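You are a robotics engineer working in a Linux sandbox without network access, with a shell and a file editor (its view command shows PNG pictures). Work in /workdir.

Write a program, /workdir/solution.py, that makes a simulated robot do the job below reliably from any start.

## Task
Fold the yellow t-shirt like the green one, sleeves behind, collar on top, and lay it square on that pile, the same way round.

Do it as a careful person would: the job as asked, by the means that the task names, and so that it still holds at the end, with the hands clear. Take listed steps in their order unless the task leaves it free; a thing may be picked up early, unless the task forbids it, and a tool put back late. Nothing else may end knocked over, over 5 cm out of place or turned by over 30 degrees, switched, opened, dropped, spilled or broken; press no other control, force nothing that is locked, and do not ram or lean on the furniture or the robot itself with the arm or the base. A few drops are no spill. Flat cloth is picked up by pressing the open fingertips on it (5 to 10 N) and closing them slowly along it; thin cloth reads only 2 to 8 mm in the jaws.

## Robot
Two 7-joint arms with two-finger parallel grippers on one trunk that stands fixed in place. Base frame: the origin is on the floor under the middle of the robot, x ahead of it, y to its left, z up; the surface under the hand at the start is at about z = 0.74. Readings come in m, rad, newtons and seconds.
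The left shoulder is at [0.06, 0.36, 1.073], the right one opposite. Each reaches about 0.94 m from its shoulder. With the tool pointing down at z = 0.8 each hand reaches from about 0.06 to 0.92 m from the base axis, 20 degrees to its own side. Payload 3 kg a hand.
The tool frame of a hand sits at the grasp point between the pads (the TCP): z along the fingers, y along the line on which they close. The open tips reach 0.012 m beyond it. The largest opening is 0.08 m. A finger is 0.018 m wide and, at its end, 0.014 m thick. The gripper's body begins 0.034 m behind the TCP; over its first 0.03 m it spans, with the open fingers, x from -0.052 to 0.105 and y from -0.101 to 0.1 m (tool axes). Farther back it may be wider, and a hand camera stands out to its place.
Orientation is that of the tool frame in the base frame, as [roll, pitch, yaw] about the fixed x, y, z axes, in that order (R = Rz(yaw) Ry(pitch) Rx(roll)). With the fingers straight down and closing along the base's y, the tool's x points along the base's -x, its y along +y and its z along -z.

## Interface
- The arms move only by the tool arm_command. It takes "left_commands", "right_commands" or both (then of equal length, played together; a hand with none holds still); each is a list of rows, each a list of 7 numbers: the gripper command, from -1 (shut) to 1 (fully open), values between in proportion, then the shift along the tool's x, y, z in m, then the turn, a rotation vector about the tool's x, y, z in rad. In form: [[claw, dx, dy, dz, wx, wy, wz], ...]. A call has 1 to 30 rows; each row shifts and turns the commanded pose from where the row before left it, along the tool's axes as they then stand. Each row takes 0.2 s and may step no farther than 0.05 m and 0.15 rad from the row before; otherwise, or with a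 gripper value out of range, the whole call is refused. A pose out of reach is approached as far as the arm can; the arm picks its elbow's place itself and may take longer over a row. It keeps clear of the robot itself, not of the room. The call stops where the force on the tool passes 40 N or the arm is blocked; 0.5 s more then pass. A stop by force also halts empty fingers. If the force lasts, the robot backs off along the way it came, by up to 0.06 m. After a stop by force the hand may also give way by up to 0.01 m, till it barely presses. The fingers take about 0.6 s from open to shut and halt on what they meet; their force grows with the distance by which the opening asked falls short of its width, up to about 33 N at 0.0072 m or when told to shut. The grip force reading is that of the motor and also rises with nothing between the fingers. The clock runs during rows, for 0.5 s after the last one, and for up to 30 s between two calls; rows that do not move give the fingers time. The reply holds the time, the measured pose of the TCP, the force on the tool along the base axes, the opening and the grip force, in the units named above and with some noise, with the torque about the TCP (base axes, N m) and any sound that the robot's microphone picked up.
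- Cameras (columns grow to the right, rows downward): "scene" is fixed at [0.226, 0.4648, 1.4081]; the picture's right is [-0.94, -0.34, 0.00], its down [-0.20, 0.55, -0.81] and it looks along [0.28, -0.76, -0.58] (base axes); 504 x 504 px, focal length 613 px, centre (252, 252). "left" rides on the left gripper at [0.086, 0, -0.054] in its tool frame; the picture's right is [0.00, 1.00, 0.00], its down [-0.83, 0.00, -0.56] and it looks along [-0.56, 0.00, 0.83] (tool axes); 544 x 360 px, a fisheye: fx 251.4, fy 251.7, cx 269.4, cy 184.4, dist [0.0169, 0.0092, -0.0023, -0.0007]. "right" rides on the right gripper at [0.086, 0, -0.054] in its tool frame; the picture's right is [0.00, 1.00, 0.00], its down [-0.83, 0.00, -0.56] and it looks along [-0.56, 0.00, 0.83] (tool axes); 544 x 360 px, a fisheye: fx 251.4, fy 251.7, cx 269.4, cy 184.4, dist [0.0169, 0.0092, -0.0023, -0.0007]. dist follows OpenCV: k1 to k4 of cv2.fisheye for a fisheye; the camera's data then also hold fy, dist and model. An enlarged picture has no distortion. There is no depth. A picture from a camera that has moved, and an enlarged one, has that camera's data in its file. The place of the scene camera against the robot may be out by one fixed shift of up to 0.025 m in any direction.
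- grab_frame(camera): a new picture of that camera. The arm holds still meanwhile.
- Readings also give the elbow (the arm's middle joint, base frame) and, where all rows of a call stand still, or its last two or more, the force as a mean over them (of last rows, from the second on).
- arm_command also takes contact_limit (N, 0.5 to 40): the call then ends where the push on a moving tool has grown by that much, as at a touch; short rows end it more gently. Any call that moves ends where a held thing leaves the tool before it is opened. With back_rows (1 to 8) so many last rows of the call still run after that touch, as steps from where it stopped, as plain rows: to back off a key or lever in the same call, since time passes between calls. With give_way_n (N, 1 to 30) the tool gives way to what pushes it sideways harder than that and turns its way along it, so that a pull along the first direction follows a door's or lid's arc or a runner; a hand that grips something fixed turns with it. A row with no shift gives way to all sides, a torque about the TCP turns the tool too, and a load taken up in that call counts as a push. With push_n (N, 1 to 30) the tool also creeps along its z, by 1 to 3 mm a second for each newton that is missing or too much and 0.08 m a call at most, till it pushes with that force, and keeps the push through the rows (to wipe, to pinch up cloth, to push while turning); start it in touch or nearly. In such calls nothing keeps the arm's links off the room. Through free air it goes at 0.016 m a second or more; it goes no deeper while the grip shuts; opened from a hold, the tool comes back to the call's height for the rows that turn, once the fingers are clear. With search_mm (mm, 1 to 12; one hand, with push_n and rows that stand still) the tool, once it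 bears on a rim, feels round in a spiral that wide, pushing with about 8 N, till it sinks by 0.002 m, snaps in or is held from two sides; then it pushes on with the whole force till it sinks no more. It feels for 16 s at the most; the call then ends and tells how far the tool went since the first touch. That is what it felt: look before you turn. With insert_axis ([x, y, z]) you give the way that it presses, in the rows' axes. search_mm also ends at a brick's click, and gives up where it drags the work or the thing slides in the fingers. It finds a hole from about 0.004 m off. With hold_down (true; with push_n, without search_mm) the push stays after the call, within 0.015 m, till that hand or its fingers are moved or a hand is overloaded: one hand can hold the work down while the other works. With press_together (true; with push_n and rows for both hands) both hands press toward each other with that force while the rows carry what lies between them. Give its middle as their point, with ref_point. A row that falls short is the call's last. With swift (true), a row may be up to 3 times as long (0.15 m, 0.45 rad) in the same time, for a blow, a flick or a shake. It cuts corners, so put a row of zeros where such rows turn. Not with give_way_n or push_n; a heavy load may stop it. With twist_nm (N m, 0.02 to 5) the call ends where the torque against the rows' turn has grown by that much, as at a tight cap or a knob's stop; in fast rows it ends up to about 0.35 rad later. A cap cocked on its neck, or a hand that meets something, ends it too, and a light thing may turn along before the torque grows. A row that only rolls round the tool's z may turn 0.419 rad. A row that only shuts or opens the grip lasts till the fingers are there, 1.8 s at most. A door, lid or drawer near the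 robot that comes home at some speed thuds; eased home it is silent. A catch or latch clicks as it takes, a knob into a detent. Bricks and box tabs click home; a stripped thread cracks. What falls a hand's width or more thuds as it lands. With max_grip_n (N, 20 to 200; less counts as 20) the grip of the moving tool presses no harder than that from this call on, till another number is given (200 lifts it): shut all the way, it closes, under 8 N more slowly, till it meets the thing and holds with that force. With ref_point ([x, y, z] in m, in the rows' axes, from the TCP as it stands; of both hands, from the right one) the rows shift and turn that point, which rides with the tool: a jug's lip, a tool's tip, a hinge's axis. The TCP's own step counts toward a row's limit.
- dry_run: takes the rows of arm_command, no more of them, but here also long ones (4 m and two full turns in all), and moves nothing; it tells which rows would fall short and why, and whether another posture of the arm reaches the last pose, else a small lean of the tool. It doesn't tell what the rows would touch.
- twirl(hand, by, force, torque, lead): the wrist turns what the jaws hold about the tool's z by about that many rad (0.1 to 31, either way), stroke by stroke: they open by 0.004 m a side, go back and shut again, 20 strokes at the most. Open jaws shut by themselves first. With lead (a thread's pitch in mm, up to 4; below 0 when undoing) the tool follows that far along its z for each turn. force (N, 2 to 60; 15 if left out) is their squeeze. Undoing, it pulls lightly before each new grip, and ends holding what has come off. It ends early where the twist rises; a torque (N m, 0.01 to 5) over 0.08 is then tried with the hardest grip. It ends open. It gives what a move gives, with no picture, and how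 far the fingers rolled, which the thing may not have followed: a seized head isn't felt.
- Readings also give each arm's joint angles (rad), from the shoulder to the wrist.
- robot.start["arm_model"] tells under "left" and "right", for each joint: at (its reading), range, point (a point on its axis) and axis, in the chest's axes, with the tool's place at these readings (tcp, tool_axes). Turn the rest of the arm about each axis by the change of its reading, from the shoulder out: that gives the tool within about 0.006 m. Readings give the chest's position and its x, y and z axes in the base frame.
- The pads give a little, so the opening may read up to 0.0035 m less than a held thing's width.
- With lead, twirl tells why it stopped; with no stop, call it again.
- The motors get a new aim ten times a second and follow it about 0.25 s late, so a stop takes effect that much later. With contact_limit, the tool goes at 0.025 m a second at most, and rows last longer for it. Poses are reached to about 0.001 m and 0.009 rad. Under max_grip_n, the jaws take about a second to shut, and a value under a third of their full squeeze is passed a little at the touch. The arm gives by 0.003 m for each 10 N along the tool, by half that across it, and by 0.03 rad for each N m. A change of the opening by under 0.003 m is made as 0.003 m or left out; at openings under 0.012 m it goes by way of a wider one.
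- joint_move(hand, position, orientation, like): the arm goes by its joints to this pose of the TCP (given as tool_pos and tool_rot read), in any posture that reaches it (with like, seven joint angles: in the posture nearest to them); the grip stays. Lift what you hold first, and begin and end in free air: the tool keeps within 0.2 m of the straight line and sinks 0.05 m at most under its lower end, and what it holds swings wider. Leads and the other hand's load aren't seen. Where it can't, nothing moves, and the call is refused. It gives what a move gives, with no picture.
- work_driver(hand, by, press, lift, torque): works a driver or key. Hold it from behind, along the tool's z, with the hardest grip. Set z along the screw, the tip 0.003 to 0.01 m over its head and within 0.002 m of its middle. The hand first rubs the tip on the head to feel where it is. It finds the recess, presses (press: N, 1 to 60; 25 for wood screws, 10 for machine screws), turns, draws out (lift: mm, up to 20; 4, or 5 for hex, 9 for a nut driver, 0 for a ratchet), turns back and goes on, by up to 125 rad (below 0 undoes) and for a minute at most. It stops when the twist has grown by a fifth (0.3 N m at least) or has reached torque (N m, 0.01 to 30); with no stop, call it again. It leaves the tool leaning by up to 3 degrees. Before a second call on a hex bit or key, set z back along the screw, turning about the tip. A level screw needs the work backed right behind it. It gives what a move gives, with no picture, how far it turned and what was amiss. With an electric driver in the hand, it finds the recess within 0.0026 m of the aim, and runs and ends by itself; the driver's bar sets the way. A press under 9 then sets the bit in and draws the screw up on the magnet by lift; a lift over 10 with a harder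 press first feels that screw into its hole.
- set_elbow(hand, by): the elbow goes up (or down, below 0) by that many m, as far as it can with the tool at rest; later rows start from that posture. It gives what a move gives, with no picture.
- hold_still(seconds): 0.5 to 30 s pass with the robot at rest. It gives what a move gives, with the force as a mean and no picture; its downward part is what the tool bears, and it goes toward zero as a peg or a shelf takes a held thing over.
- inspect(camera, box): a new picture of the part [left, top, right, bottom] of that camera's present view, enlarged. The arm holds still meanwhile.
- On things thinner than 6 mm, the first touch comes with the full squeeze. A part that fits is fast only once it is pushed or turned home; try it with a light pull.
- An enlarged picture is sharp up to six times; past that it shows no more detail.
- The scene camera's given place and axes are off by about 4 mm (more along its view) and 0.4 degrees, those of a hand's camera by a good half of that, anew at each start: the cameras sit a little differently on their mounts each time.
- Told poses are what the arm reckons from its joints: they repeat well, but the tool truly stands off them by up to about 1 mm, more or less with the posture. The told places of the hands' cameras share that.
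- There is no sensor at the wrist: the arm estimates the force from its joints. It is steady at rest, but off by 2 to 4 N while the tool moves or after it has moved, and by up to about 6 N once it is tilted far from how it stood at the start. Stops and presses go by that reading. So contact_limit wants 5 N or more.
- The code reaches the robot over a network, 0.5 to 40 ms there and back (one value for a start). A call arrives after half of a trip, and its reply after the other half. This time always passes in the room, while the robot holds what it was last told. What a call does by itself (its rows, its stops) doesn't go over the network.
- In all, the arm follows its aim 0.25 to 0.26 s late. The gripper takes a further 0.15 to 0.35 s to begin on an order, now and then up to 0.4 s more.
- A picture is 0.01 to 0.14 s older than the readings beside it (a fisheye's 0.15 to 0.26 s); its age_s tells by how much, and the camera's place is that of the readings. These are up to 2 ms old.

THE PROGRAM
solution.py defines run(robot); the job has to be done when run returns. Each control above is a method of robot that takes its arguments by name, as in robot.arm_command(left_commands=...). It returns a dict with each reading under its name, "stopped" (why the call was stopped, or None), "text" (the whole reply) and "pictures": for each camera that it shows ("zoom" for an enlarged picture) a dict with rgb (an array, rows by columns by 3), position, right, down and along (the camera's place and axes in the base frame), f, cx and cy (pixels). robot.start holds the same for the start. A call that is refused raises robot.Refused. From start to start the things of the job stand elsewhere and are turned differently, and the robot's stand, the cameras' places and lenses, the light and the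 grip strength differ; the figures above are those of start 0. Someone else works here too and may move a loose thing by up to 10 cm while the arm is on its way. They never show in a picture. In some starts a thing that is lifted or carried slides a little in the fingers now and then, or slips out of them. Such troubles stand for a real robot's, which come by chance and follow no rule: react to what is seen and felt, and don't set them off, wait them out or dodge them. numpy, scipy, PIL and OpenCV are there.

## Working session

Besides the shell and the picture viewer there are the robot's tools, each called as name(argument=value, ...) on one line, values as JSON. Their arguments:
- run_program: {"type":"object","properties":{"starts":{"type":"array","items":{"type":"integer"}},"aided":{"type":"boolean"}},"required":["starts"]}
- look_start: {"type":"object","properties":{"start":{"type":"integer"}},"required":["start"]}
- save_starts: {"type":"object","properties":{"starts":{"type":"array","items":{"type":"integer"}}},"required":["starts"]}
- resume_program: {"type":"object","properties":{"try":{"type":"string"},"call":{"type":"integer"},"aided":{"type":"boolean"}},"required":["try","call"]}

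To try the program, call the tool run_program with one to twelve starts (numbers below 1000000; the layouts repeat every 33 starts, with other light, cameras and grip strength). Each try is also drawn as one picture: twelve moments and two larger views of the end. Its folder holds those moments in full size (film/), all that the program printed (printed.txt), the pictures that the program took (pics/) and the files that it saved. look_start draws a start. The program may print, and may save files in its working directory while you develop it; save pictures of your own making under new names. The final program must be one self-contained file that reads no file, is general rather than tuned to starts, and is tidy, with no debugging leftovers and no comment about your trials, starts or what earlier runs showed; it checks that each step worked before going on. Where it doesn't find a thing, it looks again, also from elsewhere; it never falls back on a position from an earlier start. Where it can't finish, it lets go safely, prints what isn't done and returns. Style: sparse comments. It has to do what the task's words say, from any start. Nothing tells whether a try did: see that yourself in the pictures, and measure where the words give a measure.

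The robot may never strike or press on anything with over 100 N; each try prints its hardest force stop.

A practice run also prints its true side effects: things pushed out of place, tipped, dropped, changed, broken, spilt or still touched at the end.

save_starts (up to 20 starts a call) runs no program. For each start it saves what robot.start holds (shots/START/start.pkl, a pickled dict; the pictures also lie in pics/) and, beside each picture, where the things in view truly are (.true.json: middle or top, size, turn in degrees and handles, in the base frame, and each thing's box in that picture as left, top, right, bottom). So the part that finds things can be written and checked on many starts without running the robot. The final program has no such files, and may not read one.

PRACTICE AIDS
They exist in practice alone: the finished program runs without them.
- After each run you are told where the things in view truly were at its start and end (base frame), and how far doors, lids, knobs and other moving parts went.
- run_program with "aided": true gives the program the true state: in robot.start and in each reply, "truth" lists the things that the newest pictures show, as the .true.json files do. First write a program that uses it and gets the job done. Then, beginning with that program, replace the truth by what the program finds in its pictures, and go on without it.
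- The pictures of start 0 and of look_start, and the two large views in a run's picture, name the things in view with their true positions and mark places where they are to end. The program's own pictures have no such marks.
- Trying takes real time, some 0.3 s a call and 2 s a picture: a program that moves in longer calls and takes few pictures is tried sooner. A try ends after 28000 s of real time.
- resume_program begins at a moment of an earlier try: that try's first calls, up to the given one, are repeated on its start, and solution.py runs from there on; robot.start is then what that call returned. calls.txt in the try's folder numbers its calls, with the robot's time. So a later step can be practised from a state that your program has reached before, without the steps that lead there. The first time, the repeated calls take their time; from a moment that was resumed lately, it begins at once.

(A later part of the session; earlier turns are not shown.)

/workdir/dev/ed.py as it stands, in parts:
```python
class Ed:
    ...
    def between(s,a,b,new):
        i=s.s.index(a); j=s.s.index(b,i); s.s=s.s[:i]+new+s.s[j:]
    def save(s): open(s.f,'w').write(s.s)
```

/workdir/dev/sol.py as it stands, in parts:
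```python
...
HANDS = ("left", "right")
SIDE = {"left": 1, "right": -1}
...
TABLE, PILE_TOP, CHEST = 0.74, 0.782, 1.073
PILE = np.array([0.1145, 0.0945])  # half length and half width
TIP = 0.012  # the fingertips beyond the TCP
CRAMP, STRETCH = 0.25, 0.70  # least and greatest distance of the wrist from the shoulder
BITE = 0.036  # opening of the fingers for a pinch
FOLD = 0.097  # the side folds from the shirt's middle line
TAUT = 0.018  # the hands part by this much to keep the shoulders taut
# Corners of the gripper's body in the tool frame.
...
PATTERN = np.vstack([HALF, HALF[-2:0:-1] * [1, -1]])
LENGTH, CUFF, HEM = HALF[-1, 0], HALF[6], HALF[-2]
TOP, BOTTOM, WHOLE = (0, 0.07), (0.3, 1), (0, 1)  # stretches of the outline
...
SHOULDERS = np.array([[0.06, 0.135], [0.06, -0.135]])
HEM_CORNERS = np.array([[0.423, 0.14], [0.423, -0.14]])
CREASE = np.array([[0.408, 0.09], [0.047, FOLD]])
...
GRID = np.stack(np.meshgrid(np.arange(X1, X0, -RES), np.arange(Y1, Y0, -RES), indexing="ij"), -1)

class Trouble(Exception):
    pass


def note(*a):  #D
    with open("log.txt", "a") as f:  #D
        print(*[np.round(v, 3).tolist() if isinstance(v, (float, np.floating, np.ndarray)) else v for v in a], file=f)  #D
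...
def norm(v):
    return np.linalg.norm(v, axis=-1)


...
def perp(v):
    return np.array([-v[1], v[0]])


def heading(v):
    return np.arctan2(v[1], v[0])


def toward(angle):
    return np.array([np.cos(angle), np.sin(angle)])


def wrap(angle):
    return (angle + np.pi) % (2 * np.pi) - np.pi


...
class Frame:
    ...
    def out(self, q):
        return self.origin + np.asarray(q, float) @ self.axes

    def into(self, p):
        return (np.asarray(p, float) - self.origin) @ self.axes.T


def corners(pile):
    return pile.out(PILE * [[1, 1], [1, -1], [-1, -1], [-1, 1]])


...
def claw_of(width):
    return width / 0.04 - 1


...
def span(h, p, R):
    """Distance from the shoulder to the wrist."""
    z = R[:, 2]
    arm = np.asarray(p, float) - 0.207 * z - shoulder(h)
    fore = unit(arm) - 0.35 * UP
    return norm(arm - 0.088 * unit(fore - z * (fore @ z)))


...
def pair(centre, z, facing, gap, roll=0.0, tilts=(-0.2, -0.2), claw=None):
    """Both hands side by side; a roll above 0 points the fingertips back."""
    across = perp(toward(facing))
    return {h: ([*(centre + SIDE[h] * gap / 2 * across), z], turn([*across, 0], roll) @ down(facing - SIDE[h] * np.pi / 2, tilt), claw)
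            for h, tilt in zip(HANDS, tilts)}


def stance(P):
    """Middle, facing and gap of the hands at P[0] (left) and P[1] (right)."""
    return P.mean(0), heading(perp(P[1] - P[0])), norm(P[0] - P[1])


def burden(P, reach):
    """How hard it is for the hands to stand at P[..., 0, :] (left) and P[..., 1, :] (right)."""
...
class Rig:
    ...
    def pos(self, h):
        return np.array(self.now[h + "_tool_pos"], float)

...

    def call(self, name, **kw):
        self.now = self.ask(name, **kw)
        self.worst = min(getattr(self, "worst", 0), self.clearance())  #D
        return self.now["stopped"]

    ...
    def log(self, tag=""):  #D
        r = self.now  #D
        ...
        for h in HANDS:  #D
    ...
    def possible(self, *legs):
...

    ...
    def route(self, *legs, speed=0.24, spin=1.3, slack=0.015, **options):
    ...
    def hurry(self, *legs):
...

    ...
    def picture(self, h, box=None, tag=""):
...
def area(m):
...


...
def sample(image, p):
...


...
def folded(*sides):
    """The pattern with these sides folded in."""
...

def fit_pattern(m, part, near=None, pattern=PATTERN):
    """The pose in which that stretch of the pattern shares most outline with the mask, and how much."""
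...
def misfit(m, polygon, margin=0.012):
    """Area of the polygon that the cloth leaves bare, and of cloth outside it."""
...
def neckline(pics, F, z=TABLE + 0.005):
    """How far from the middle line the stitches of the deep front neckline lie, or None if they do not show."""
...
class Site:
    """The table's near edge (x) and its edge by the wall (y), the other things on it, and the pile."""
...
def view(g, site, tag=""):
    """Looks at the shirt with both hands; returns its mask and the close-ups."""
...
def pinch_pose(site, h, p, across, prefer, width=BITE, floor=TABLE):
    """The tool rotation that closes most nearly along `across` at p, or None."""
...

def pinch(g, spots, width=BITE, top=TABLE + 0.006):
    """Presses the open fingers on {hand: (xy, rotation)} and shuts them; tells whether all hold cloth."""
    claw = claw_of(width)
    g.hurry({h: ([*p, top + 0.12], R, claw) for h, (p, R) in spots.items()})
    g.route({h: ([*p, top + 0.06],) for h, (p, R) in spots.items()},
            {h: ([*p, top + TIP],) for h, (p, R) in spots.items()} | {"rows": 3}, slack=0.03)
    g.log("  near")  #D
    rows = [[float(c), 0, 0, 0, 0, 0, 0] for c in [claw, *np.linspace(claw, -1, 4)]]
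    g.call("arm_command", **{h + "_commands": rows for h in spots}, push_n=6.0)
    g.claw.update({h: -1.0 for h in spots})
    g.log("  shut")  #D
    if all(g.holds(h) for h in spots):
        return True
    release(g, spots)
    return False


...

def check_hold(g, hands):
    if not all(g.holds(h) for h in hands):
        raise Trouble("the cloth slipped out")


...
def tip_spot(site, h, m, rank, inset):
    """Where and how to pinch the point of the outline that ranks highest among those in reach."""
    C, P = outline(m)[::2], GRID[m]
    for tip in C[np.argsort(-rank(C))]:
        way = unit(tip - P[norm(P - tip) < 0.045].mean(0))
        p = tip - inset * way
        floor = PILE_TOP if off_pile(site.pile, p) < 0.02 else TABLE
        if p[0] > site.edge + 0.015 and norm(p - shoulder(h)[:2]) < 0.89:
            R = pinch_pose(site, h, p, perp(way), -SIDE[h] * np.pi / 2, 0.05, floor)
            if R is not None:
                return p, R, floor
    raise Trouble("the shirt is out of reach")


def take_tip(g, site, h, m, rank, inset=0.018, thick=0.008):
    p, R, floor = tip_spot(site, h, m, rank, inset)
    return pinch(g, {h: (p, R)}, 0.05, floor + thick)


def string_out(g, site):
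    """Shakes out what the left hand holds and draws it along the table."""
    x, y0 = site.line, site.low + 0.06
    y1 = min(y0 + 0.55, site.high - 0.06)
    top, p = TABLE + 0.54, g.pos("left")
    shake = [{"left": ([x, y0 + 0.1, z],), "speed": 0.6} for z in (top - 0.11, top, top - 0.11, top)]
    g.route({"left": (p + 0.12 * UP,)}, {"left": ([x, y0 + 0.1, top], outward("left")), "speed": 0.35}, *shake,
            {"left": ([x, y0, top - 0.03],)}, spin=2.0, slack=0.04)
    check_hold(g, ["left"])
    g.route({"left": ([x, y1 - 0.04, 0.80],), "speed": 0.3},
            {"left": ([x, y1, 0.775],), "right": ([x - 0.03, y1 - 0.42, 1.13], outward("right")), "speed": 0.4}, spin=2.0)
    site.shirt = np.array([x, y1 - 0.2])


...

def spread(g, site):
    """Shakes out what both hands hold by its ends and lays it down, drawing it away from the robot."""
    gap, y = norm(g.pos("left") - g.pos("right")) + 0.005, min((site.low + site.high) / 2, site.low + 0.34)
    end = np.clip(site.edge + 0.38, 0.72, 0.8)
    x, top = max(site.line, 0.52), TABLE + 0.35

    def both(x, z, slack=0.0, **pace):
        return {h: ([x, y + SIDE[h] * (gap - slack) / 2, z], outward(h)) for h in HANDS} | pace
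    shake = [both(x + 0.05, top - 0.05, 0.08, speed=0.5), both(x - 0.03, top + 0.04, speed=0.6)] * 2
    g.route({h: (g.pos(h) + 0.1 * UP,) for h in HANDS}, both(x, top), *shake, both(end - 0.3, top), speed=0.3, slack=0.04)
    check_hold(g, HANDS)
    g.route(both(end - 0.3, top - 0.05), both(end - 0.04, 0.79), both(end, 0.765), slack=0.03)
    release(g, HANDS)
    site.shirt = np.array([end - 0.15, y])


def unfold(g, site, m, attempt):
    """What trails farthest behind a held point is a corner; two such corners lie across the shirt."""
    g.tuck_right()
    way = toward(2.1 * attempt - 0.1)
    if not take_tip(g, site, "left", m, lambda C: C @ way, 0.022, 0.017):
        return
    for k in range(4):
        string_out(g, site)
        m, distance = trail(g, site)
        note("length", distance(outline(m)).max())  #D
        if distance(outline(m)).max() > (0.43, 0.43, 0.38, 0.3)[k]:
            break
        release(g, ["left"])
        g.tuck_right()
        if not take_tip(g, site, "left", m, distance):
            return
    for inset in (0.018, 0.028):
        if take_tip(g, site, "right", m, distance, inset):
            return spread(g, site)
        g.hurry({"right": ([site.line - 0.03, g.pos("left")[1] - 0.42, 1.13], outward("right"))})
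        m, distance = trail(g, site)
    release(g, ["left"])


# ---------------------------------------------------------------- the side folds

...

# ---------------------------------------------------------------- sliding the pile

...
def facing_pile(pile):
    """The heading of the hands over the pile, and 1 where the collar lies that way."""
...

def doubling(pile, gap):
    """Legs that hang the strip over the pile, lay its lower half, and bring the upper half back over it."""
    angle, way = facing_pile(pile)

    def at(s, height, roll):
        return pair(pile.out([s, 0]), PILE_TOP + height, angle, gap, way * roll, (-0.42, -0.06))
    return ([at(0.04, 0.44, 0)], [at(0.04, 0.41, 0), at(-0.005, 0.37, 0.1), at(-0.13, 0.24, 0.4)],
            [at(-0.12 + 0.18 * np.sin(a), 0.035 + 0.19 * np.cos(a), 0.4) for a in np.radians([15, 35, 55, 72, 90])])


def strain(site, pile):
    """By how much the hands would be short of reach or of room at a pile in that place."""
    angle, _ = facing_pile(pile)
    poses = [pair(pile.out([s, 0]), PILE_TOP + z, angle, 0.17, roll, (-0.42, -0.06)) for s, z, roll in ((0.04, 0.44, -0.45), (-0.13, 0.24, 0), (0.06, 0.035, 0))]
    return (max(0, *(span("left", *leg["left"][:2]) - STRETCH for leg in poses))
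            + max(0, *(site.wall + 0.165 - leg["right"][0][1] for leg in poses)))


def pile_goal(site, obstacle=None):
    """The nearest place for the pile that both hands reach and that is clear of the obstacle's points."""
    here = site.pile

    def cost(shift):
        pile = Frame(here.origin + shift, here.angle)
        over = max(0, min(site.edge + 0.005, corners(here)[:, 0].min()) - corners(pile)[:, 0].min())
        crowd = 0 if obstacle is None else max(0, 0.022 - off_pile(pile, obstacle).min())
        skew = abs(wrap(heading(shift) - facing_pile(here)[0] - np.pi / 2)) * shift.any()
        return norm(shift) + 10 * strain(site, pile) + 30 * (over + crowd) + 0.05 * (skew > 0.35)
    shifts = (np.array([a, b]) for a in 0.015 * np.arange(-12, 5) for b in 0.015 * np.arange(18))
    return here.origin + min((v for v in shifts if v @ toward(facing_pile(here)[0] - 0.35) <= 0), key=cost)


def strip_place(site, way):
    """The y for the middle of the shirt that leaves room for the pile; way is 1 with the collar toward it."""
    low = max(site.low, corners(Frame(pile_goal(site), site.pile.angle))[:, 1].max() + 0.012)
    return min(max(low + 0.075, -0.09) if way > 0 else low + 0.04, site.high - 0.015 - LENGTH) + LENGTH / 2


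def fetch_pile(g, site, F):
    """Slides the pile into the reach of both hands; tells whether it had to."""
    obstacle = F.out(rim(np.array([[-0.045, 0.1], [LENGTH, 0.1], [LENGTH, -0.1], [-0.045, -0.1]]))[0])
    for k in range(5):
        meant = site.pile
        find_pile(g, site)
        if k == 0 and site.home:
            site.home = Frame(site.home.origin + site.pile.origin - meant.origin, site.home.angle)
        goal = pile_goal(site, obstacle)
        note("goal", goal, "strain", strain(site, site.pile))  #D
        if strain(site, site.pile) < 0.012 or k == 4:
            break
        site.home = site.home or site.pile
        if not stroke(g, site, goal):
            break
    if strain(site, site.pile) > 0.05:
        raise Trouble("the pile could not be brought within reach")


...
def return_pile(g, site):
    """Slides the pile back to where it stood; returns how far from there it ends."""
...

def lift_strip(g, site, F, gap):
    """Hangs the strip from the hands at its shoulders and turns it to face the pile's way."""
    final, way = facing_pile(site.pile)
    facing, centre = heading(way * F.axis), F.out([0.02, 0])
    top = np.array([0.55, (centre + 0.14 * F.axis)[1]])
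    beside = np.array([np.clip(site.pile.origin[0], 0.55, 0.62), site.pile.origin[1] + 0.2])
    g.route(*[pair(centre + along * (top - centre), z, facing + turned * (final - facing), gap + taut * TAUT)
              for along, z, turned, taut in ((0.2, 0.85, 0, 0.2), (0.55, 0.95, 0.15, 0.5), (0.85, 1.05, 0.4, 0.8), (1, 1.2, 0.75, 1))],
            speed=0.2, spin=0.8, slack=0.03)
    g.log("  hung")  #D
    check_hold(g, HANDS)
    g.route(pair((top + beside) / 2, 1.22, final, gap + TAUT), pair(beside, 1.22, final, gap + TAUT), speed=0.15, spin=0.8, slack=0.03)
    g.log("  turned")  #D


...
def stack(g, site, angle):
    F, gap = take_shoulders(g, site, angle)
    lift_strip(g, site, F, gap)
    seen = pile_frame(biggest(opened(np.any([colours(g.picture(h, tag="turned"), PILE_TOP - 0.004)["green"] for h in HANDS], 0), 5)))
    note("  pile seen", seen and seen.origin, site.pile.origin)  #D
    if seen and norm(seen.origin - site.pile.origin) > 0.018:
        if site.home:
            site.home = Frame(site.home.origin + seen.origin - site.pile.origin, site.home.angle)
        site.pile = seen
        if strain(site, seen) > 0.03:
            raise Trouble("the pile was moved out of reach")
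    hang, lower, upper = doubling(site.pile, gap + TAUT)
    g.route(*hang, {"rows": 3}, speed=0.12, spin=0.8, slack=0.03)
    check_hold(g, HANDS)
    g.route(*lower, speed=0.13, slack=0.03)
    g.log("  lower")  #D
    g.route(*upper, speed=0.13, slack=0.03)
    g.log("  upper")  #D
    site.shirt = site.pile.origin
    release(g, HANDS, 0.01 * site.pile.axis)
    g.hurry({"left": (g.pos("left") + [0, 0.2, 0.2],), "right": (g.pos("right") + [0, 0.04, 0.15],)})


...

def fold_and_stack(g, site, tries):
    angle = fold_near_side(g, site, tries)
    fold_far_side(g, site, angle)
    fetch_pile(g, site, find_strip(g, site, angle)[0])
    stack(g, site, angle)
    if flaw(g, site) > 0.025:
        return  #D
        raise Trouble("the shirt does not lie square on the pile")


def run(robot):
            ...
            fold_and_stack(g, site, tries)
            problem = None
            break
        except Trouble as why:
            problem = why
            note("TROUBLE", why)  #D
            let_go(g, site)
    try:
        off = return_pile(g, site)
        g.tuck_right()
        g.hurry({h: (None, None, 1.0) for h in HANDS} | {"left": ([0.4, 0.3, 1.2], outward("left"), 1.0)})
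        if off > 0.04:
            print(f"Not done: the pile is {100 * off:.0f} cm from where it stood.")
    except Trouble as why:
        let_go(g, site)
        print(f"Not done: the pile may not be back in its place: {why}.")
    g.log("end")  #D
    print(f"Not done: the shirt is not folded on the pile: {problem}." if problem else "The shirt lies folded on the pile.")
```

View /workdir/dev/m1.png

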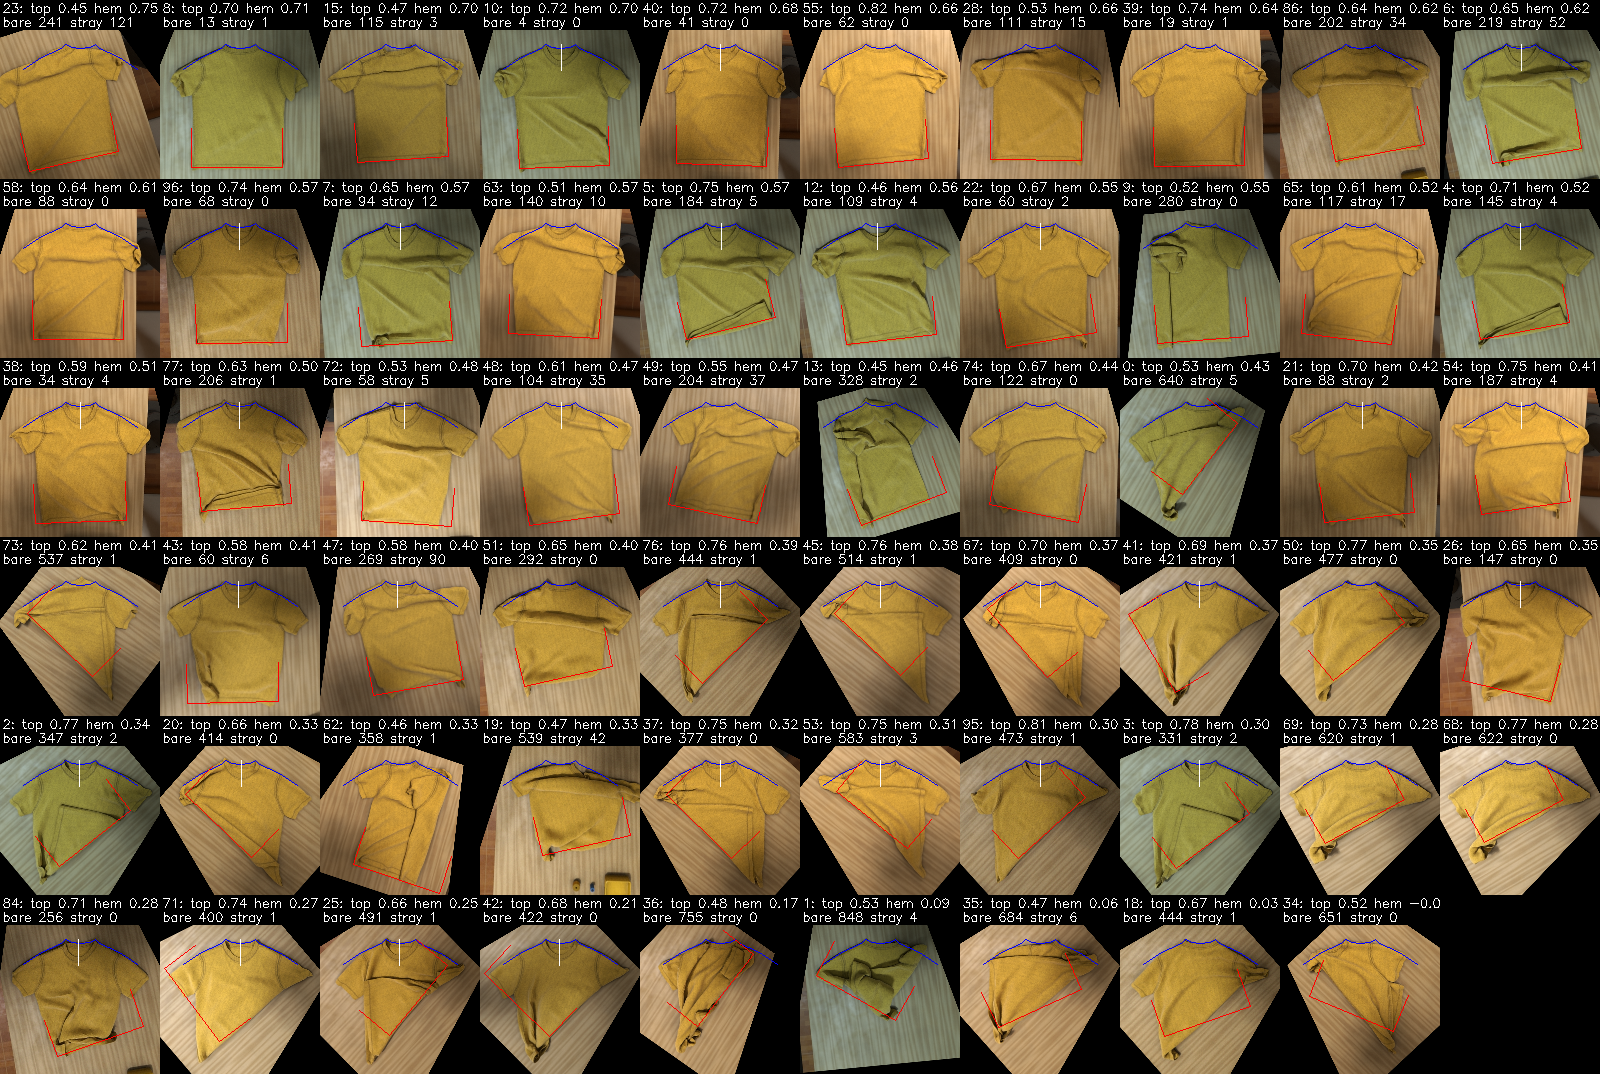

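```bash
cd /workdir && cat > dev/p2.py <<'EOF'
from dev.ed import Ed
e=Ed()
e.between('def pinch(g, spots','def check_hold','''def pinch(g, spots, width=BITE, top=TABLE + 0.002):
    """Presses the open fingers on {hand: (xy, rotation)} and shuts them; tells whether all hold cloth."""
    claw = claw_of(width)
    g.hurry({h: ([*p, top + 0.12], R, claw) for h, (p, R) in spots.items()})
    g.route({h: ([*p, top + 0.05],) for h, (p, R) in spots.items()},
            {h: ([*p, top + TIP + 0.008 * abs(R[2, 0])],) for h, (p, R) in spots.items()} | {"rows": 3}, {"rows": 2}, slack=0.03)
    g.log("  near")  #D
    press = {} if all(4.5 < g.now[h + "_force"][2] < 10 for h in spots) else dict(push_n=6.0)
    rows = [[float(c), 0, 0, 0, 0, 0, 0] for c in np.linspace(claw, -1, 4)]
    g.call("arm_command", **{h + "_commands": rows for h in spots}, **press)
    g.claw.update({h: -1.0 for h in spots})
    g.log("  shut" + "*" * len(press))  #D
    if all(g.holds(h) for h in spots):
        return True
    release(g, spots)
    return False


def release(g, hands, shift=(0, 0)):
    opening = {h: (None, None, claw_of(0.025)) for h in hands} | {"rows": 3}
    g.route(opening, *[{h: (g.pos(h) + [*shift, rise],) for h in hands} for rise in (0.012, 0.08)], slack=0.04)


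def line_spots(site, P):
    """Pinches at P[0] (left) and P[1] (right) that close across the line between them, or None."""
    spots = {h: (p, pinch_pose(site, h, p, perp(q - p), heading(q - p))) for h, p, q in zip(HANDS, P, P[::-1])}
    if P[:, 0].min() > site.edge + 0.012 and all(R is not None for _, R in spots.values()):
        return spots


def lay_path(P, length):
    """The legs that lay what hangs from the hands, drawing it till they stand at P; it trails behind by `length`."""
    centre, facing, gap = stance(P)
    way = np.sign(length)

    def at(back, height, roll=0.0):
        return pair(centre - way * back * toward(facing), TABLE + 0.022 + height, facing, gap, way * roll, (0, 0))
    return [at(abs(length) + 0.045, abs(length) + 0.012), at(0.09, 0.06), at(0.03, 0.008, 0.2), at(0.01, 0, 0.3)]


def shake_and_lay(g, site, P, length, shakes=2):
    """Hangs the shirt from both hands, shakes it out, lays it down and lets go."""
    path = lay_path(P, length)
    centre, facing, gap = stance(np.array([g.pos(h)[:2] for h in HANDS]))
    start, final, taut = stance(np.array([path[0][h][0][:2] for h in HANDS]))
    top, middle = TABLE + abs(length) + 0.05, np.array([np.clip(start[0], 0.5, 0.6), np.clip(start[1], site.low + 0.17, 0.2)])
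    rise = [pair(centre + k * (middle - centre), z, facing + k * (final - facing), gap + k * (taut - gap), 0, (0, 0))
            for k, z in ((0.1, 0.86), (0.4, (0.86 + top) / 2), (0.7, top - 0.04), (1, top))]
    shake = [pair(middle + ahead * toward(final), top + up, final, taut - slack, 0, (0, 0)) | {"speed": 0.55}
             for ahead, up, slack in ((0.04, -0.04, 0.06), (-0.03, 0.04, 0))]
    g.route(*rise, *shake * shakes, speed=0.3, spin=1.6, slack=0.04)
    g.log("  hung")  #D
    check_hold(g, HANDS)
    g.route(path[0], {"rows": 2}, *path[1:], slack=0.04)
    g.log("  laid")  #D
    site.shirt = P.mean(0) - length / 2 * toward(final)
    release(g, HANDS, 0.015 * np.sign(length) * toward(final))


''')
e.between('def take_tip','def string_out','''def take_tip(g, site, h, m, rank, inset=0.014, thick=0.003):
    p, R, floor = tip_spot(site, h, m, rank, inset)
    return pinch(g, {h: (p, R)}, 0.042, floor + thick)


''')
e.rep('-SIDE[h] * np.pi / 2, 0.05, floor)','-SIDE[h] * np.pi / 2, 0.042, floor)')
e.between('def spread(g, site)','def unfold','''def spread(g, site):
    """Lays out what both hands hold by its ends, drawing it away from the robot."""
    gap = norm(g.pos("left") - g.pos("right")) + 0.005
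    x, y = np.clip(site.edge + 0.42, 0.74, 0.83), min((site.low + site.high) / 2, site.low + 0.32)
    shake_and_lay(g, site, np.array([[x, y + gap / 2], [x, y - gap / 2]]), 0.29)


''')
e.rep('lambda C: C @ way, 0.022, 0.017)','lambda C: C @ way, 0.018, 0.013)')
e.rep('(0.43, 0.43, 0.38, 0.3)[k]','(0.43, 0.39, 0.36, 0.3)[k]')
e.rep('for inset in (0.018, 0.028):','for inset in (0.014, 0.026):')
e.between('# ---------------------------------------------------------------- the side folds','# ---------------------------------------------------------------- sliding the pile','''# ---------------------------------------------------------------- laying it flat

def cloth_end(m, F, q, way):
    """The point where the cloth ends, going from q along `way`, all in that frame."""
    steps = q + np.arange(0, 0.2, 0.001)[:, None] * way
    return steps[(sample(m.astype(float), F.out(steps)) > 0.5).argmin()]


def shoulder_spots(m, F, t):
    return np.array([cloth_end(m, F, [0.1, k * t], [-1, 0]) + [0.014, 0] for k in (1, -1)])


def hem_spots(m, F):
    Q, spots = F.into(GRID[m]), []
    for k in (1, -1):
        near = Q[np.argsort(norm(Q - HEM * [1, k]))[:1000]]
        spots.append(near[np.argmax(near @ [1, k])] - [0.013, 0.018 * k])
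    return np.array(spots)


def plan_lay(g, site, grips, free, then):
    """Where to lay the shirt, held at one of these pairs of points, so that the points `then` can be pinched next."""
    origins = np.stack(np.meshgrid(np.arange(0.3, 0.95, 0.02), np.arange(-0.3, 0.5, 0.02)), -1).reshape(-1, 1, 2)
    options = []
    for held in grips:
        trail = free - held[0, 0]
        for angle in np.radians(np.arange(0, 360, 10)):
            axes = Frame([0, 0], angle).axes
            start, end, cloth, spots = (origins + q @ axes for q in (held + [1.1 * trail, 0], held, PATTERN, then))
            cost = (burden(start, 0.87) + burden(end, 0.86) + 2 * np.minimum(burden(spots, 0.79), burden(spots[:, ::-1], 0.79))
                    + 10 * (site.edge + 0.05 - spots[..., 0].min(1)).clip(0) + 0.5 * (site.edge - cloth[..., 0].min(1)).clip(0)
                    + 5 * (site.low + 0.03 - cloth[..., 1].min(1)).clip(0) + 5 * (cloth[..., 1].max(1) - site.high + 0.03).clip(0))
            k = cost.argmin()
            options.append((cost[k], end[k], -trail * np.sign(held[0, 1]), angle, held))
    options.sort(key=lambda option: option[0])
    best = next((option for option in options[:8] if g.possible(*lay_path(*option[1:3]))), options[0])
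    note("  plan", best[0], best[1], best[2], np.degrees(best[3]))  #D
    return best[1:]


def hold_and_lay(g, site, F, Q, front):
    """Shakes the shirt out by the shoulders or by the hem at Q; returns its new heading and whether it is face up."""
    by_hem = Q[0, 0] > LENGTH / 2
    Q = min(Q, Q[::-1], key=lambda order: burden(F.out(order), 0.79))
    spots = line_spots(site, F.out(Q))
    if spots is None:
        return None
    gap = norm(Q[0] - Q[1])
    gap += np.clip(2 * HEM_CORNERS[0, 1] - gap, 0.004, 0.02) if by_hem else 0.004
    kept = np.c_[(HEM_CORNERS if by_hem else SHOULDERS)[:, 0], np.sign(Q[:, 1]) * gap / 2]
    grips = [kept * [1, 1 if front else -1]] if by_hem else [kept, kept * [1, -1]]
    P, length, angle, held = plan_lay(g, site, grips, *((0, CREASE) if by_hem else (LENGTH, HEM_CORNERS)))
    if pinch(g, spots):
        shake_and_lay(g, site, P, length)
        return angle, front == (held[0, 1] * kept[0, 1] > 0)
    return F.angle, front


def flatten(g, site, tries):
    """Gets the shirt flat and face up; returns the pinches on its near fold line."""
    laid, holds = None, []
    for attempt in tries:
        m, pics = view(g, site, "flat")
        top, top_fit = fit_pattern(m, TOP, laid and laid[0])
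        angle = laid[0] if laid and top_fit < 0.6 else top.angle
        hem, hem_fit = fit_pattern(m, BOTTOM, angle)
        neck = neckline(pics, top)
        front = neck is not None or bool(laid) and laid[1] and (top_fit < 0.6 or holds[-1] == TOP)
        off = top.into(hem.out([LENGTH, 0])) - [LENGTH, 0]
        bare, stray = misfit(m, top.out(PATTERN))
        note("fit top", top_fit, top.origin, np.degrees(top.angle), "hem", hem_fit, np.degrees(hem.angle), "off", off, "area", area(m), "bare/stray", 1e4 * bare, 1e4 * stray, "front", front)  #D
        hem_open = hem_fit > 0.42 and abs(wrap(hem.angle - angle)) < 0.4 and area(m) > 0.105
        aligned = hem_open and abs(wrap(hem.angle - top.angle)) < 0.15 and (np.abs(off) < [0.04, 0.035]).all()
        if aligned and neck is not None and top_fit > 0.55 and bare < 0.012 and top.axis[1] > 0:
            spots = line_spots(site, np.array([hem.out(CREASE[0]), top.out(CREASE[1] + [0, neck])]))
            if spots:
                return spots
        grips = [(TOP, top, shoulder_spots(m, top, (0.135, 0.115, 0.15)[holds.count(TOP) % 3]))] * int(top_fit > 0.5)
        if hem_open:
            grips.insert(0 if aligned or holds[-1:] == [TOP] else 1, (BOTTOM, hem, hem_spots(m, hem)))
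        laid = None
        for part, F, Q in grips if len(holds) < 6 else []:
            note("  hold", part, Q)  #D
            laid = hold_and_lay(g, site, F, Q, front)
            if laid:
                holds.append(part)
                break
        else:
            unfold(g, site, m, attempt)
            holds = []
    raise Trouble("the shirt would not lie flat")


# ---------------------------------------------------------------- tucking the sides under

def tuck_near_side(g, site, spots):
    """Hangs the shirt by its near fold line; drawn toward the robot, it comes to lie on the short flap."""
    gap = norm(spots["left"][0] - spots["right"][0]) + 0.008
    x, y = max(0.44, site.edge + 0.03), strip_place(site) + CREASE[1, 0]
    if not pinch(g, spots):
        raise Trouble("the near side could not be pinched")
    shake_and_lay(g, site, np.array([[x + FOLD - CREASE[0, 1], y + gap], [x, y]]), -FOLD - CUFF[1], 0)


def strip_sides(m, F, side, stations):
    return np.array([side * cloth_end(m, F, [s, 0], [0, side])[1] for s in stations])


def tuck_far_side(g, site):
    """Lifts the far fold line till its flap hangs free, and lays it down again on the flap."""
    for _ in range(3):
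        m, pics = view(g, site, "one")
        F, score = fit_pattern(m, WHOLE, np.pi / 2, folded(1))
        neck = neckline(pics, F)
        stations = np.linspace(0.09, 0.37, 5)
        sides = strip_sides(m, F, 1, stations)
        bare, stray = misfit(m, F.out(folded(1)))
        note("one", score, F.origin, np.degrees(F.angle), "sides", sides, "bare/stray cm2", 1e4 * bare, 1e4 * stray)  #D
        if neck is None or np.abs(sides - FOLD).max() > 0.025 or bare > 0.008 or stray > 0.002:
            raise Trouble("the first fold is untidy")
        near = np.polyval(np.polyfit(stations, sides, 1), CREASE[:, 0])
        widths = 2 * CREASE[:, 1]
        Q = np.c_[CREASE[:, 0], near - widths + 0.003]
        Q[0, 0] = cloth_end(m, F, [0.33, Q[0, 1]], [1, 0])[0] - LENGTH + CREASE[0, 0]
        spots = line_spots(site, F.out(Q))
        if spots is None:
            raise Trouble("the far side is out of reach")
        if pinch(g, spots):
            break
    else:
        raise Trouble("the far side could not be pinched")
    centre, facing, gap = stance(F.out(Q))

    def at(back, height, roll=0.0):
        legs = pair(centre, 0, facing, gap + 0.008, roll, (0, 0))
        return {h: ([*(p[:2] - (0.012 + k * back) * toward(facing)), TABLE + 0.022 + k * height], R)
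                for (h, (p, R, _)), k in zip(legs.items(), (0.85, 1))}
    g.route(at(0.02, 0.03), at(0.15, 0.145), {"rows": 3}, speed=0.15, slack=0.03)
    g.log("  up")  #D
    check_hold(g, HANDS)
    g.route(at(0.14, 0.125), at(0.065, 0.05, 0.1), at(0.018, 0.006, 0.25), at(0, 0, 0.3), speed=0.15, slack=0.03)
    g.log("  tucked")  #D
    site.shirt = F.out([LENGTH / 2, 0])
    release(g, HANDS, 0.015 * toward(facing))


def find_strip(g, site):
    """The frame of the strip on its middle line, and its mask."""
    m, pics = view(g, site, "strip")
    F, score = fit_pattern(m, WHOLE, np.pi / 2, folded(1, -1))
    stations = np.linspace(0.07, 0.38, 5)
    near, far = (strip_sides(m, F, side, stations) for side in (1, -1))
    slope, offset = np.polyfit(stations, (near - far) / 2, 1)
    F = Frame(F.out([0, offset]), F.angle + slope)
    neck = neckline(pics, F, TABLE + 0.01)
    bare, stray = misfit(m, F.out(folded(1, -1)), 0.015)
    note("strip", score, F.origin, np.degrees(F.angle), "widths", near + far, "bare/stray cm2", 1e4 * bare, 1e4 * stray)  #D
    if neck is None or abs(neck) > 0.02 or np.abs(near + far - 2 * PILE[1]).max() > 0.03 or bare > 0.0015 or stray > 0.0006:
        raise Trouble("the side folds are untidy")
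    return F, m


''')
e.between('def doubling(pile, gap)','def pile_goal','''def doubling(pile, gap):
    """Legs that hang the strip over the pile, lay its lower half, and bring the upper half back over it."""
    angle, way = facing_pile(pile)

    def at(s, height, roll):
        return pair(pile.out([s, 0]), PILE_TOP + height, angle, gap, way * roll, (-0.42, -0.06))
    return ([at(0.085, 0.425, 0)], [at(0.07, 0.395, 0), at(-0.11, 0.215, -0.2)],
            [at(-0.105 + 0.185 * np.sin(a), 0.02 + 0.185 * np.cos(a), -0.3) for a in np.radians([20, 40, 58, 72])]
            + [at(0.08, 0.056, -0.4), at(0.068, 0.036, -0.4)])


def strain(site, pile):
    """By how much the hands would be short of reach or of room at a pile in that place."""
    angle, _ = facing_pile(pile)
    poses = [pair(pile.out([s, 0]), PILE_TOP + z, angle, 0.18, roll, (-0.42, -0.06))
             for s, z, roll in ((0.085, 0.425, -0.6), (-0.11, 0.215, -0.2), (0.08, 0.036, -0.3))]
    return (max(0, *(span("left", *leg["left"][:2]) - STRETCH for leg in poses))
            + max(0, *(site.wall + 0.165 - leg["right"][0][1] for leg in poses)))


''')
e.between('def strip_place','def fetch_pile','''def strip_place(site):
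    """The y for the collar that leaves room for the pile."""
    low = max(site.low, corners(Frame(pile_goal(site), site.pile.angle))[:, 1].max() + 0.012)
    return min(max(low + 0.06, -0.1), site.high - 0.015 - LENGTH)


''')
e.between('def lift_strip','    seen = pile_frame','''def lift_strip(g, site, P):
    """Peels the strip off the table by its shoulders and turns it to face the pile's way."""
    (centre, facing, gap), (final, way) = stance(P), facing_pile(site.pile)
    top = np.array([0.55, centre[1] + 0.24])
    beside = np.array([np.clip(site.pile.origin[0], 0.55, 0.62), site.pile.origin[1] + 0.2])
    g.route(*[pair(centre + along * (top - centre), z, facing + turned * (final - facing), gap + taut * TAUT)
              for along, z, turned, taut in ((0.1, 0.8, 0, 0.3), (0.45, 0.89, 0, 0.7), (0.75, 0.98, 0.15, 1), (1, 1.1, 0.5, 1), (1, 1.2, 0.8, 1))],
            speed=0.2, spin=0.8, slack=0.03)
    g.log("  hung")  #D
    check_hold(g, HANDS)
    g.route(pair((top + beside) / 2, 1.22, final, gap + TAUT), pair(beside, 1.22, final, gap + TAUT), speed=0.18, spin=0.8, slack=0.03)
    g.log("  turned")  #D


def take_shoulders(g, site):
    """Pinches both shoulders of the strip; returns the two points."""
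    for _ in range(3):
        F, m = find_strip(g, site)
        Q = np.array([[DEPTH, k * (strip_sides(m, F, k, [0.075])[0] - 0.013)] for k in (-1, 1)])
        P = F.out(Q)[::facing_pile(site.pile)[1]]
        centre, facing, gap = stance(P)
        note("  spots", Q)  #D
        g.hurry(pair(centre, 0.97, facing / 2, gap + 0.1, claw=claw_of(BITE)), pair(centre, 0.87, facing, gap + 0.02))
        if pinch(g, {h: (np.array(p[:2]), R) for h, (p, R, _) in pair(centre, 0, facing, gap).items()}, 0.032, TABLE + 0.003):
            return P
        g.hurry(pair(centre, 0.87, facing, gap + 0.02), pair(centre, 0.97, facing / 2, gap + 0.1))
    raise Trouble("the shoulders could not be pinched")


def stack(g, site):
    P = take_shoulders(g, site)
    gap = norm(P[0] - P[1])
    lift_strip(g, site, P)
''')
e.rep('''    g.log("  lower")  #D
''','''    g.log("  lower")  #D
    [g.picture(h, tag="lower") for h in HANDS]  #D
''')
e.rep('''    g.log("  upper")  #D
''','''    g.log("  upper")  #D
    [g.picture(h, tag="upper") for h in HANDS]  #D
''')
e.rep('release(g, HANDS, 0.01 * site.pile.axis)','release(g, HANDS, 0.015 * site.pile.axis)')
e.between('def fold_and_stack','    if flaw','''def fold_and_stack(g, site, tries):
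    tuck_near_side(g, site, flatten(g, site, tries))
    tuck_far_side(g, site)
    fetch_pile(g, site, find_strip(g, site)[0])
    stack(g, site)
''')
e.rep('TAUT = 0.018','DEPTH = 0.04  # the strip is taken this far below its top\nTAUT = 0.018')
e.rep('''    def call(self, name, **kw):
''','''    def call(self, name, **kw):
        if time.time() - self.t0 > CAP:  #D
            raise SystemExit("time cap")  #D
''')
e.rep('class Trouble(Exception):','CAP = 4800  #D\nclass Trouble(Exception):')
e.rep('''    try:
        off = return_pile(g, site)''','''    return  #D
    try:
        off = return_pile(g, site)''')
e.save()
EOF
python3 -m dev.p2 && cat > dev/t8.py <<'EOF'
import sys; sys.path.insert(0,'dev')
import pickle,cv2,numpy as np, sol as S, time
from sol import *
S.note=lambda *a:None
class G: possible=lambda *a:True
L=[(0.236,-0.54,0.456,0.421,-0.329,-5),(0.428,-0.638,0.37,0.645,-0.435,35),(0.336,-0.538,0.47,0.547,-0.347,11),(0.432,-0.538,0.464,0.71,-0.359,-20),(0.236,-0.588,0.418,0.452,-0.42,-14),(0.528,-0.634,0.39,0.751,-0.382,-8),(0.284,-0.644,0.37,0.46,-0.444,8),(0.382,-0.634,0.368,0.593,-0.451,24),(0.436,-0.536,0.46,0.605,-0.373,-10),(0.288,-0.534,0.458,0.578,-0.311,18),(0.288,-0.588,0.41,0.546,-0.36,-26)]
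for edge,wall,high,x,y,a in L:
    s=Site.__new__(Site); s.edge,s.wall,s.high,s.pile=edge,wall,high,Frame([x,y],np.radians(a))
    t0=time.time(); goal=pile_goal(s)
    print('edge',edge,'low',round(s.low,3),'high',high,'goal shift',np.round(goal-s.pile.origin,3),'strain',round(strain(s,Frame(goal,s.pile.angle)),3),'strip',round(strip_place(s),3),round(time.time()-t0,2))
    S.note=lambda *a:print('    ',*[np.round(v,2).tolist() if not isinstance(v,str) else v for v in a])
    t0=time.time()
    plan_lay(G(),s,[SHOULDERS,SHOULDERS[::-1]],LENGTH,HEM_CORNERS)
    plan_lay(G(),s,[HEM_CORNERS],0,CREASE); plan_lay(G(),s,[HEM_CORNERS[::-1]],0,CREASE)
    S.note=lambda *a:None
print(time.time()-t0)
EOF
python3 dev/t8.py
```

```text
edge 0.236 low -0.213 high 0.456 goal shift [0.   0.06] strain 0 strip -0.093 0.2
       plan 0.0 [[0.76, 0.14], [0.59, -0.06]] 0.38 140.0
       plan 0.04 [[0.5, 0.31], [0.72, 0.13]] 0.42 50.0
       plan 0.05 [[0.44, 0.29], [0.3, 0.05]] -0.42 150.0
edge 0.428 low -0.28 high 0.37 goal shift [-0.03   0.105] strain 0 strip -0.1 0.13
       plan 0.08 [[0.84, 0.14], [0.84, -0.13]] 0.38 180.0
       plan 0.14 [[0.71, -0.08], [0.47, -0.22]] 0.42 300.0
       plan 0.16 [[0.28, -0.13], [0.55, -0.23]] -0.42 250.0
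edge 0.336 low -0.22 high 0.47 goal shift [0.   0.09] strain 0 strip -0.07 0.2
       plan 0.02 [[0.83, 0.19], [0.74, -0.07]] 0.38 160.0
       plan 0.12 [[0.69, -0.02], [0.45, -0.16]] 0.42 300.0
       plan 0.12 [[0.45, 0.28], [0.35, 0.01]] -0.42 160.0
edge 0.432 low -0.219 high 0.464 goal shift [-0.12   0.105] strain 0 strip -0.054 0.2
       plan 0.09 [[0.86, 0.2], [0.86, -0.07]] 0.38 180.0
       plan 0.18 [[0.71, -0.02], [0.47, -0.16]] 0.42 300.0
       plan 0.23 [[0.7, 0.34], [0.43, 0.29]] -0.42 100.0
edge 0.236 low -0.289 high 0.418 goal shift [0.    0.105] strain 0 strip -0.1 0.22
       plan 0.0 [[0.76, 0.12], [0.59, -0.08]] 0.38 140.0
       plan 0.03 [[0.52, 0.25], [0.74, 0.07]] 0.42 50.0
       plan 0.05 [[0.44, 0.29], [0.3, 0.05]] -0.42 150.0
edge 0.528 low -0.26 high 0.39 goal shift [-0.09   0.165] strain 0 strip -0.061 0.22
       plan 0.21 [[0.38, 0.16], [0.34, -0.1]] -0.38 350.0
       plan 0.25 [[0.76, -0.11], [0.49, -0.21]] 0.42 290.0
       plan 0.38 [[0.35, -0.19], [0.62, -0.24]] -0.42 260.0
edge 0.284 low -0.322 high 0.37 goal shift [0.    0.075] strain 0 strip -0.1 0.2
       plan 0.01 [[0.78, 0.14], [0.78, -0.13]] 0.38 180.0
       plan 0.04 [[0.61, 0.2], [0.79, -0.02]] 0.42 40.0
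       plan 0.05 [[0.44, 0.29], [0.3, 0.05]] -0.42 150.0
edge 0.382 low -0.306 high 0.368 goal shift [-0.015  0.12 ] strain 0 strip -0.1 0.16
       plan 0.03 [[0.8, 0.14], [0.8, -0.13]] 0.38 180.0
       plan 0.11 [[0.74, -0.07], [0.52, -0.25]] 0.42 310.0
       plan 0.12 [[0.27, -0.12], [0.51, -0.26]] -0.42 240.0
edge 0.436 low -0.248 high 0.46 goal shift [0.    0.105] strain 0.0 strip -0.083 0.22
       plan 0.09 [[0.86, 0.18], [0.86, -0.09]] 0.38 180.0
       plan 0.15 [[0.71, -0.06], [0.47, -0.2]] 0.42 300.0
       plan 0.24 [[0.72, 0.38], [0.45, 0.33]] -0.42 100.0
edge 0.288 low -0.174 high 0.458 goal shift [0.    0.075] strain 0 strip -0.039 0.19
       plan 0.01 [[0.8, 0.21], [0.66, -0.03]] 0.38 150.0
       plan 0.11 [[0.49, 0.32], [0.73, 0.18]] 0.42 60.0
       plan 0.06 [[0.46, 0.33], [0.32, 0.09]] -0.42 150.0
edge 0.288 low -0.213 high 0.41 goal shift [0.015 0.09 ] strain 0 strip -0.063 0.19
       plan 0.02 [[0.8, 0.17], [0.66, -0.07]] 0.38 150.0
       plan 0.06 [[0.61, 0.3], [0.79, 0.08]] 0.42 40.0
       plan 0.05 [[0.44, 0.29], [0.3, 0.05]] -0.42 150.0
0.31405115127563477
```

```bash
cd /workdir && cat > dev/p3.py <<'EOF'
from dev.ed import Ed
e=Ed()
e.rep('"""Where to lay the shirt, held at one of these pairs of points, so that the points `then` can be pinched next."""','"""Where to lay the shirt, held at one of these pairs of points, so that a pair of `then` can be pinched next."""')
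e.rep('start, end, cloth, spots = (origins + q @ axes for q in (held + [1.1 * trail, 0], held, PATTERN, then))','start, end, cloth, *spots = (origins + q @ axes for q in (held + [1.1 * trail, 0], held, PATTERN, *then))')
e.rep('2 * np.minimum(burden(spots, 0.79), burden(spots[:, ::-1], 0.79))','2 * burden(np.array(spots), 0.79).min(0)')
e.rep('(site.edge + 0.05 - spots[..., 0].min(1))','(site.edge + 0.05 - spots[0][..., 0].min(1))')
e.rep('*((0, CREASE) if by_hem else (LENGTH, HEM_CORNERS)))','*((0, [CREASE]) if by_hem else (LENGTH, [HEM_CORNERS, HEM_CORNERS[::-1]])))')
e.save()
EOF
python3 -m dev.p3; sed -i 's/LENGTH,HEM_CORNERS)/LENGTH,[HEM_CORNERS,HEM_CORNERS[::-1]])/; s/0,CREASE)/0,[CREASE])/g' dev/t8.py; python3 dev/t8.py
```

```text
edge 0.236 low -0.213 high 0.456 goal shift [0.   0.06] strain 0 strip -0.093 0.19
       plan 0.0 [[0.76, 0.14], [0.59, -0.06]] 0.38 140.0
       plan 0.04 [[0.5, 0.31], [0.72, 0.13]] 0.42 50.0
       plan 0.05 [[0.44, 0.29], [0.3, 0.05]] -0.42 150.0
edge 0.428 low -0.28 high 0.37 goal shift [-0.03   0.105] strain 0 strip -0.1 0.15
       plan 0.08 [[0.84, 0.14], [0.84, -0.13]] 0.38 180.0
       plan 0.42 [[0.5, 0.18], [0.77, 0.13]] 0.42 80.0
       plan 0.3 [[0.7, 0.34], [0.43, 0.29]] -0.42 100.0
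edge 0.336 low -0.22 high 0.47 goal shift [0.   0.09] strain 0 strip -0.07 0.2
       plan 0.02 [[0.83, 0.19], [0.74, -0.07]] 0.38 160.0
       plan 0.18 [[0.47, 0.27], [0.74, 0.17]] 0.42 70.0
       plan 0.12 [[0.45, 0.28], [0.35, 0.01]] -0.42 160.0
edge 0.432 low -0.219 high 0.464 goal shift [-0.12   0.105] strain 0 strip -0.054 0.22
       plan 0.09 [[0.86, 0.2], [0.86, -0.07]] 0.38 180.0
       plan 0.66 [[0.83, 0.23], [0.88, -0.04]] 0.42 10.0
       plan 0.23 [[0.7, 0.34], [0.43, 0.29]] -0.42 100.0
edge 0.236 low -0.289 high 0.418 goal shift [0.    0.105] strain 0 strip -0.1 0.21
       plan 0.0 [[0.76, 0.12], [0.59, -0.08]] 0.38 140.0
       plan 0.03 [[0.52, 0.25], [0.74, 0.07]] 0.42 50.0
       plan 0.05 [[0.44, 0.29], [0.3, 0.05]] -0.42 150.0
edge 0.528 low -0.26 high 0.39 goal shift [-0.09   0.165] strain 0 strip -0.061 0.22
       plan 0.21 [[0.38, 0.16], [0.34, -0.1]] -0.38 350.0
       plan 1.41 [[0.6, 0.2], [0.87, 0.15]] 0.42 80.0
       plan 1.11 [[0.78, 0.36], [0.51, 0.31]] -0.42 100.0
edge 0.284 low -0.322 high 0.37 goal shift [0.    0.075] strain 0 strip -0.1 0.2
       plan 0.01 [[0.78, 0.14], [0.78, -0.13]] 0.38 180.0
       plan 0.04 [[0.61, 0.2], [0.79, -0.02]] 0.42 40.0
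       plan 0.05 [[0.44, 0.29], [0.3, 0.05]] -0.42 150.0
edge 0.382 low -0.306 high 0.368 goal shift [-0.015  0.12 ] strain 0 strip -0.1 0.15
       plan 0.03 [[0.8, 0.14], [0.8, -0.13]] 0.38 180.0
       plan 0.14 [[0.77, 0.2], [0.87, -0.07]] 0.42 20.0
       plan 0.18 [[0.66, 0.3], [0.39, 0.25]] -0.42 100.0
edge 0.436 low -0.248 high 0.46 goal shift [0.    0.105] strain 0.0 strip -0.083 0.2
       plan 0.09 [[0.86, 0.18], [0.86, -0.09]] 0.38 180.0
       plan 0.62 [[0.83, 0.21], [0.88, -0.06]] 0.42 10.0
       plan 0.24 [[0.72, 0.38], [0.45, 0.33]] -0.42 100.0
edge 0.288 low -0.174 high 0.458 goal shift [0.    0.075] strain 0 strip -0.039 0.18
       plan 0.01 [[0.8, 0.21], [0.66, -0.03]] 0.38 150.0
       plan 0.11 [[0.49, 0.32], [0.73, 0.18]] 0.42 60.0
       plan 0.06 [[0.46, 0.33], [0.32, 0.09]] -0.42 150.0
edge 0.288 low -0.213 high 0.41 goal shift [0.015 0.09 ] strain 0 strip -0.063 0.2
       plan 0.02 [[0.8, 0.17], [0.66, -0.07]] 0.38 150.0
       plan 0.06 [[0.61, 0.3], [0.79, 0.08]] 0.42 40.0
       plan 0.05 [[0.44, 0.29], [0.3, 0.05]] -0.42 150.0
0.26082897186279297
```

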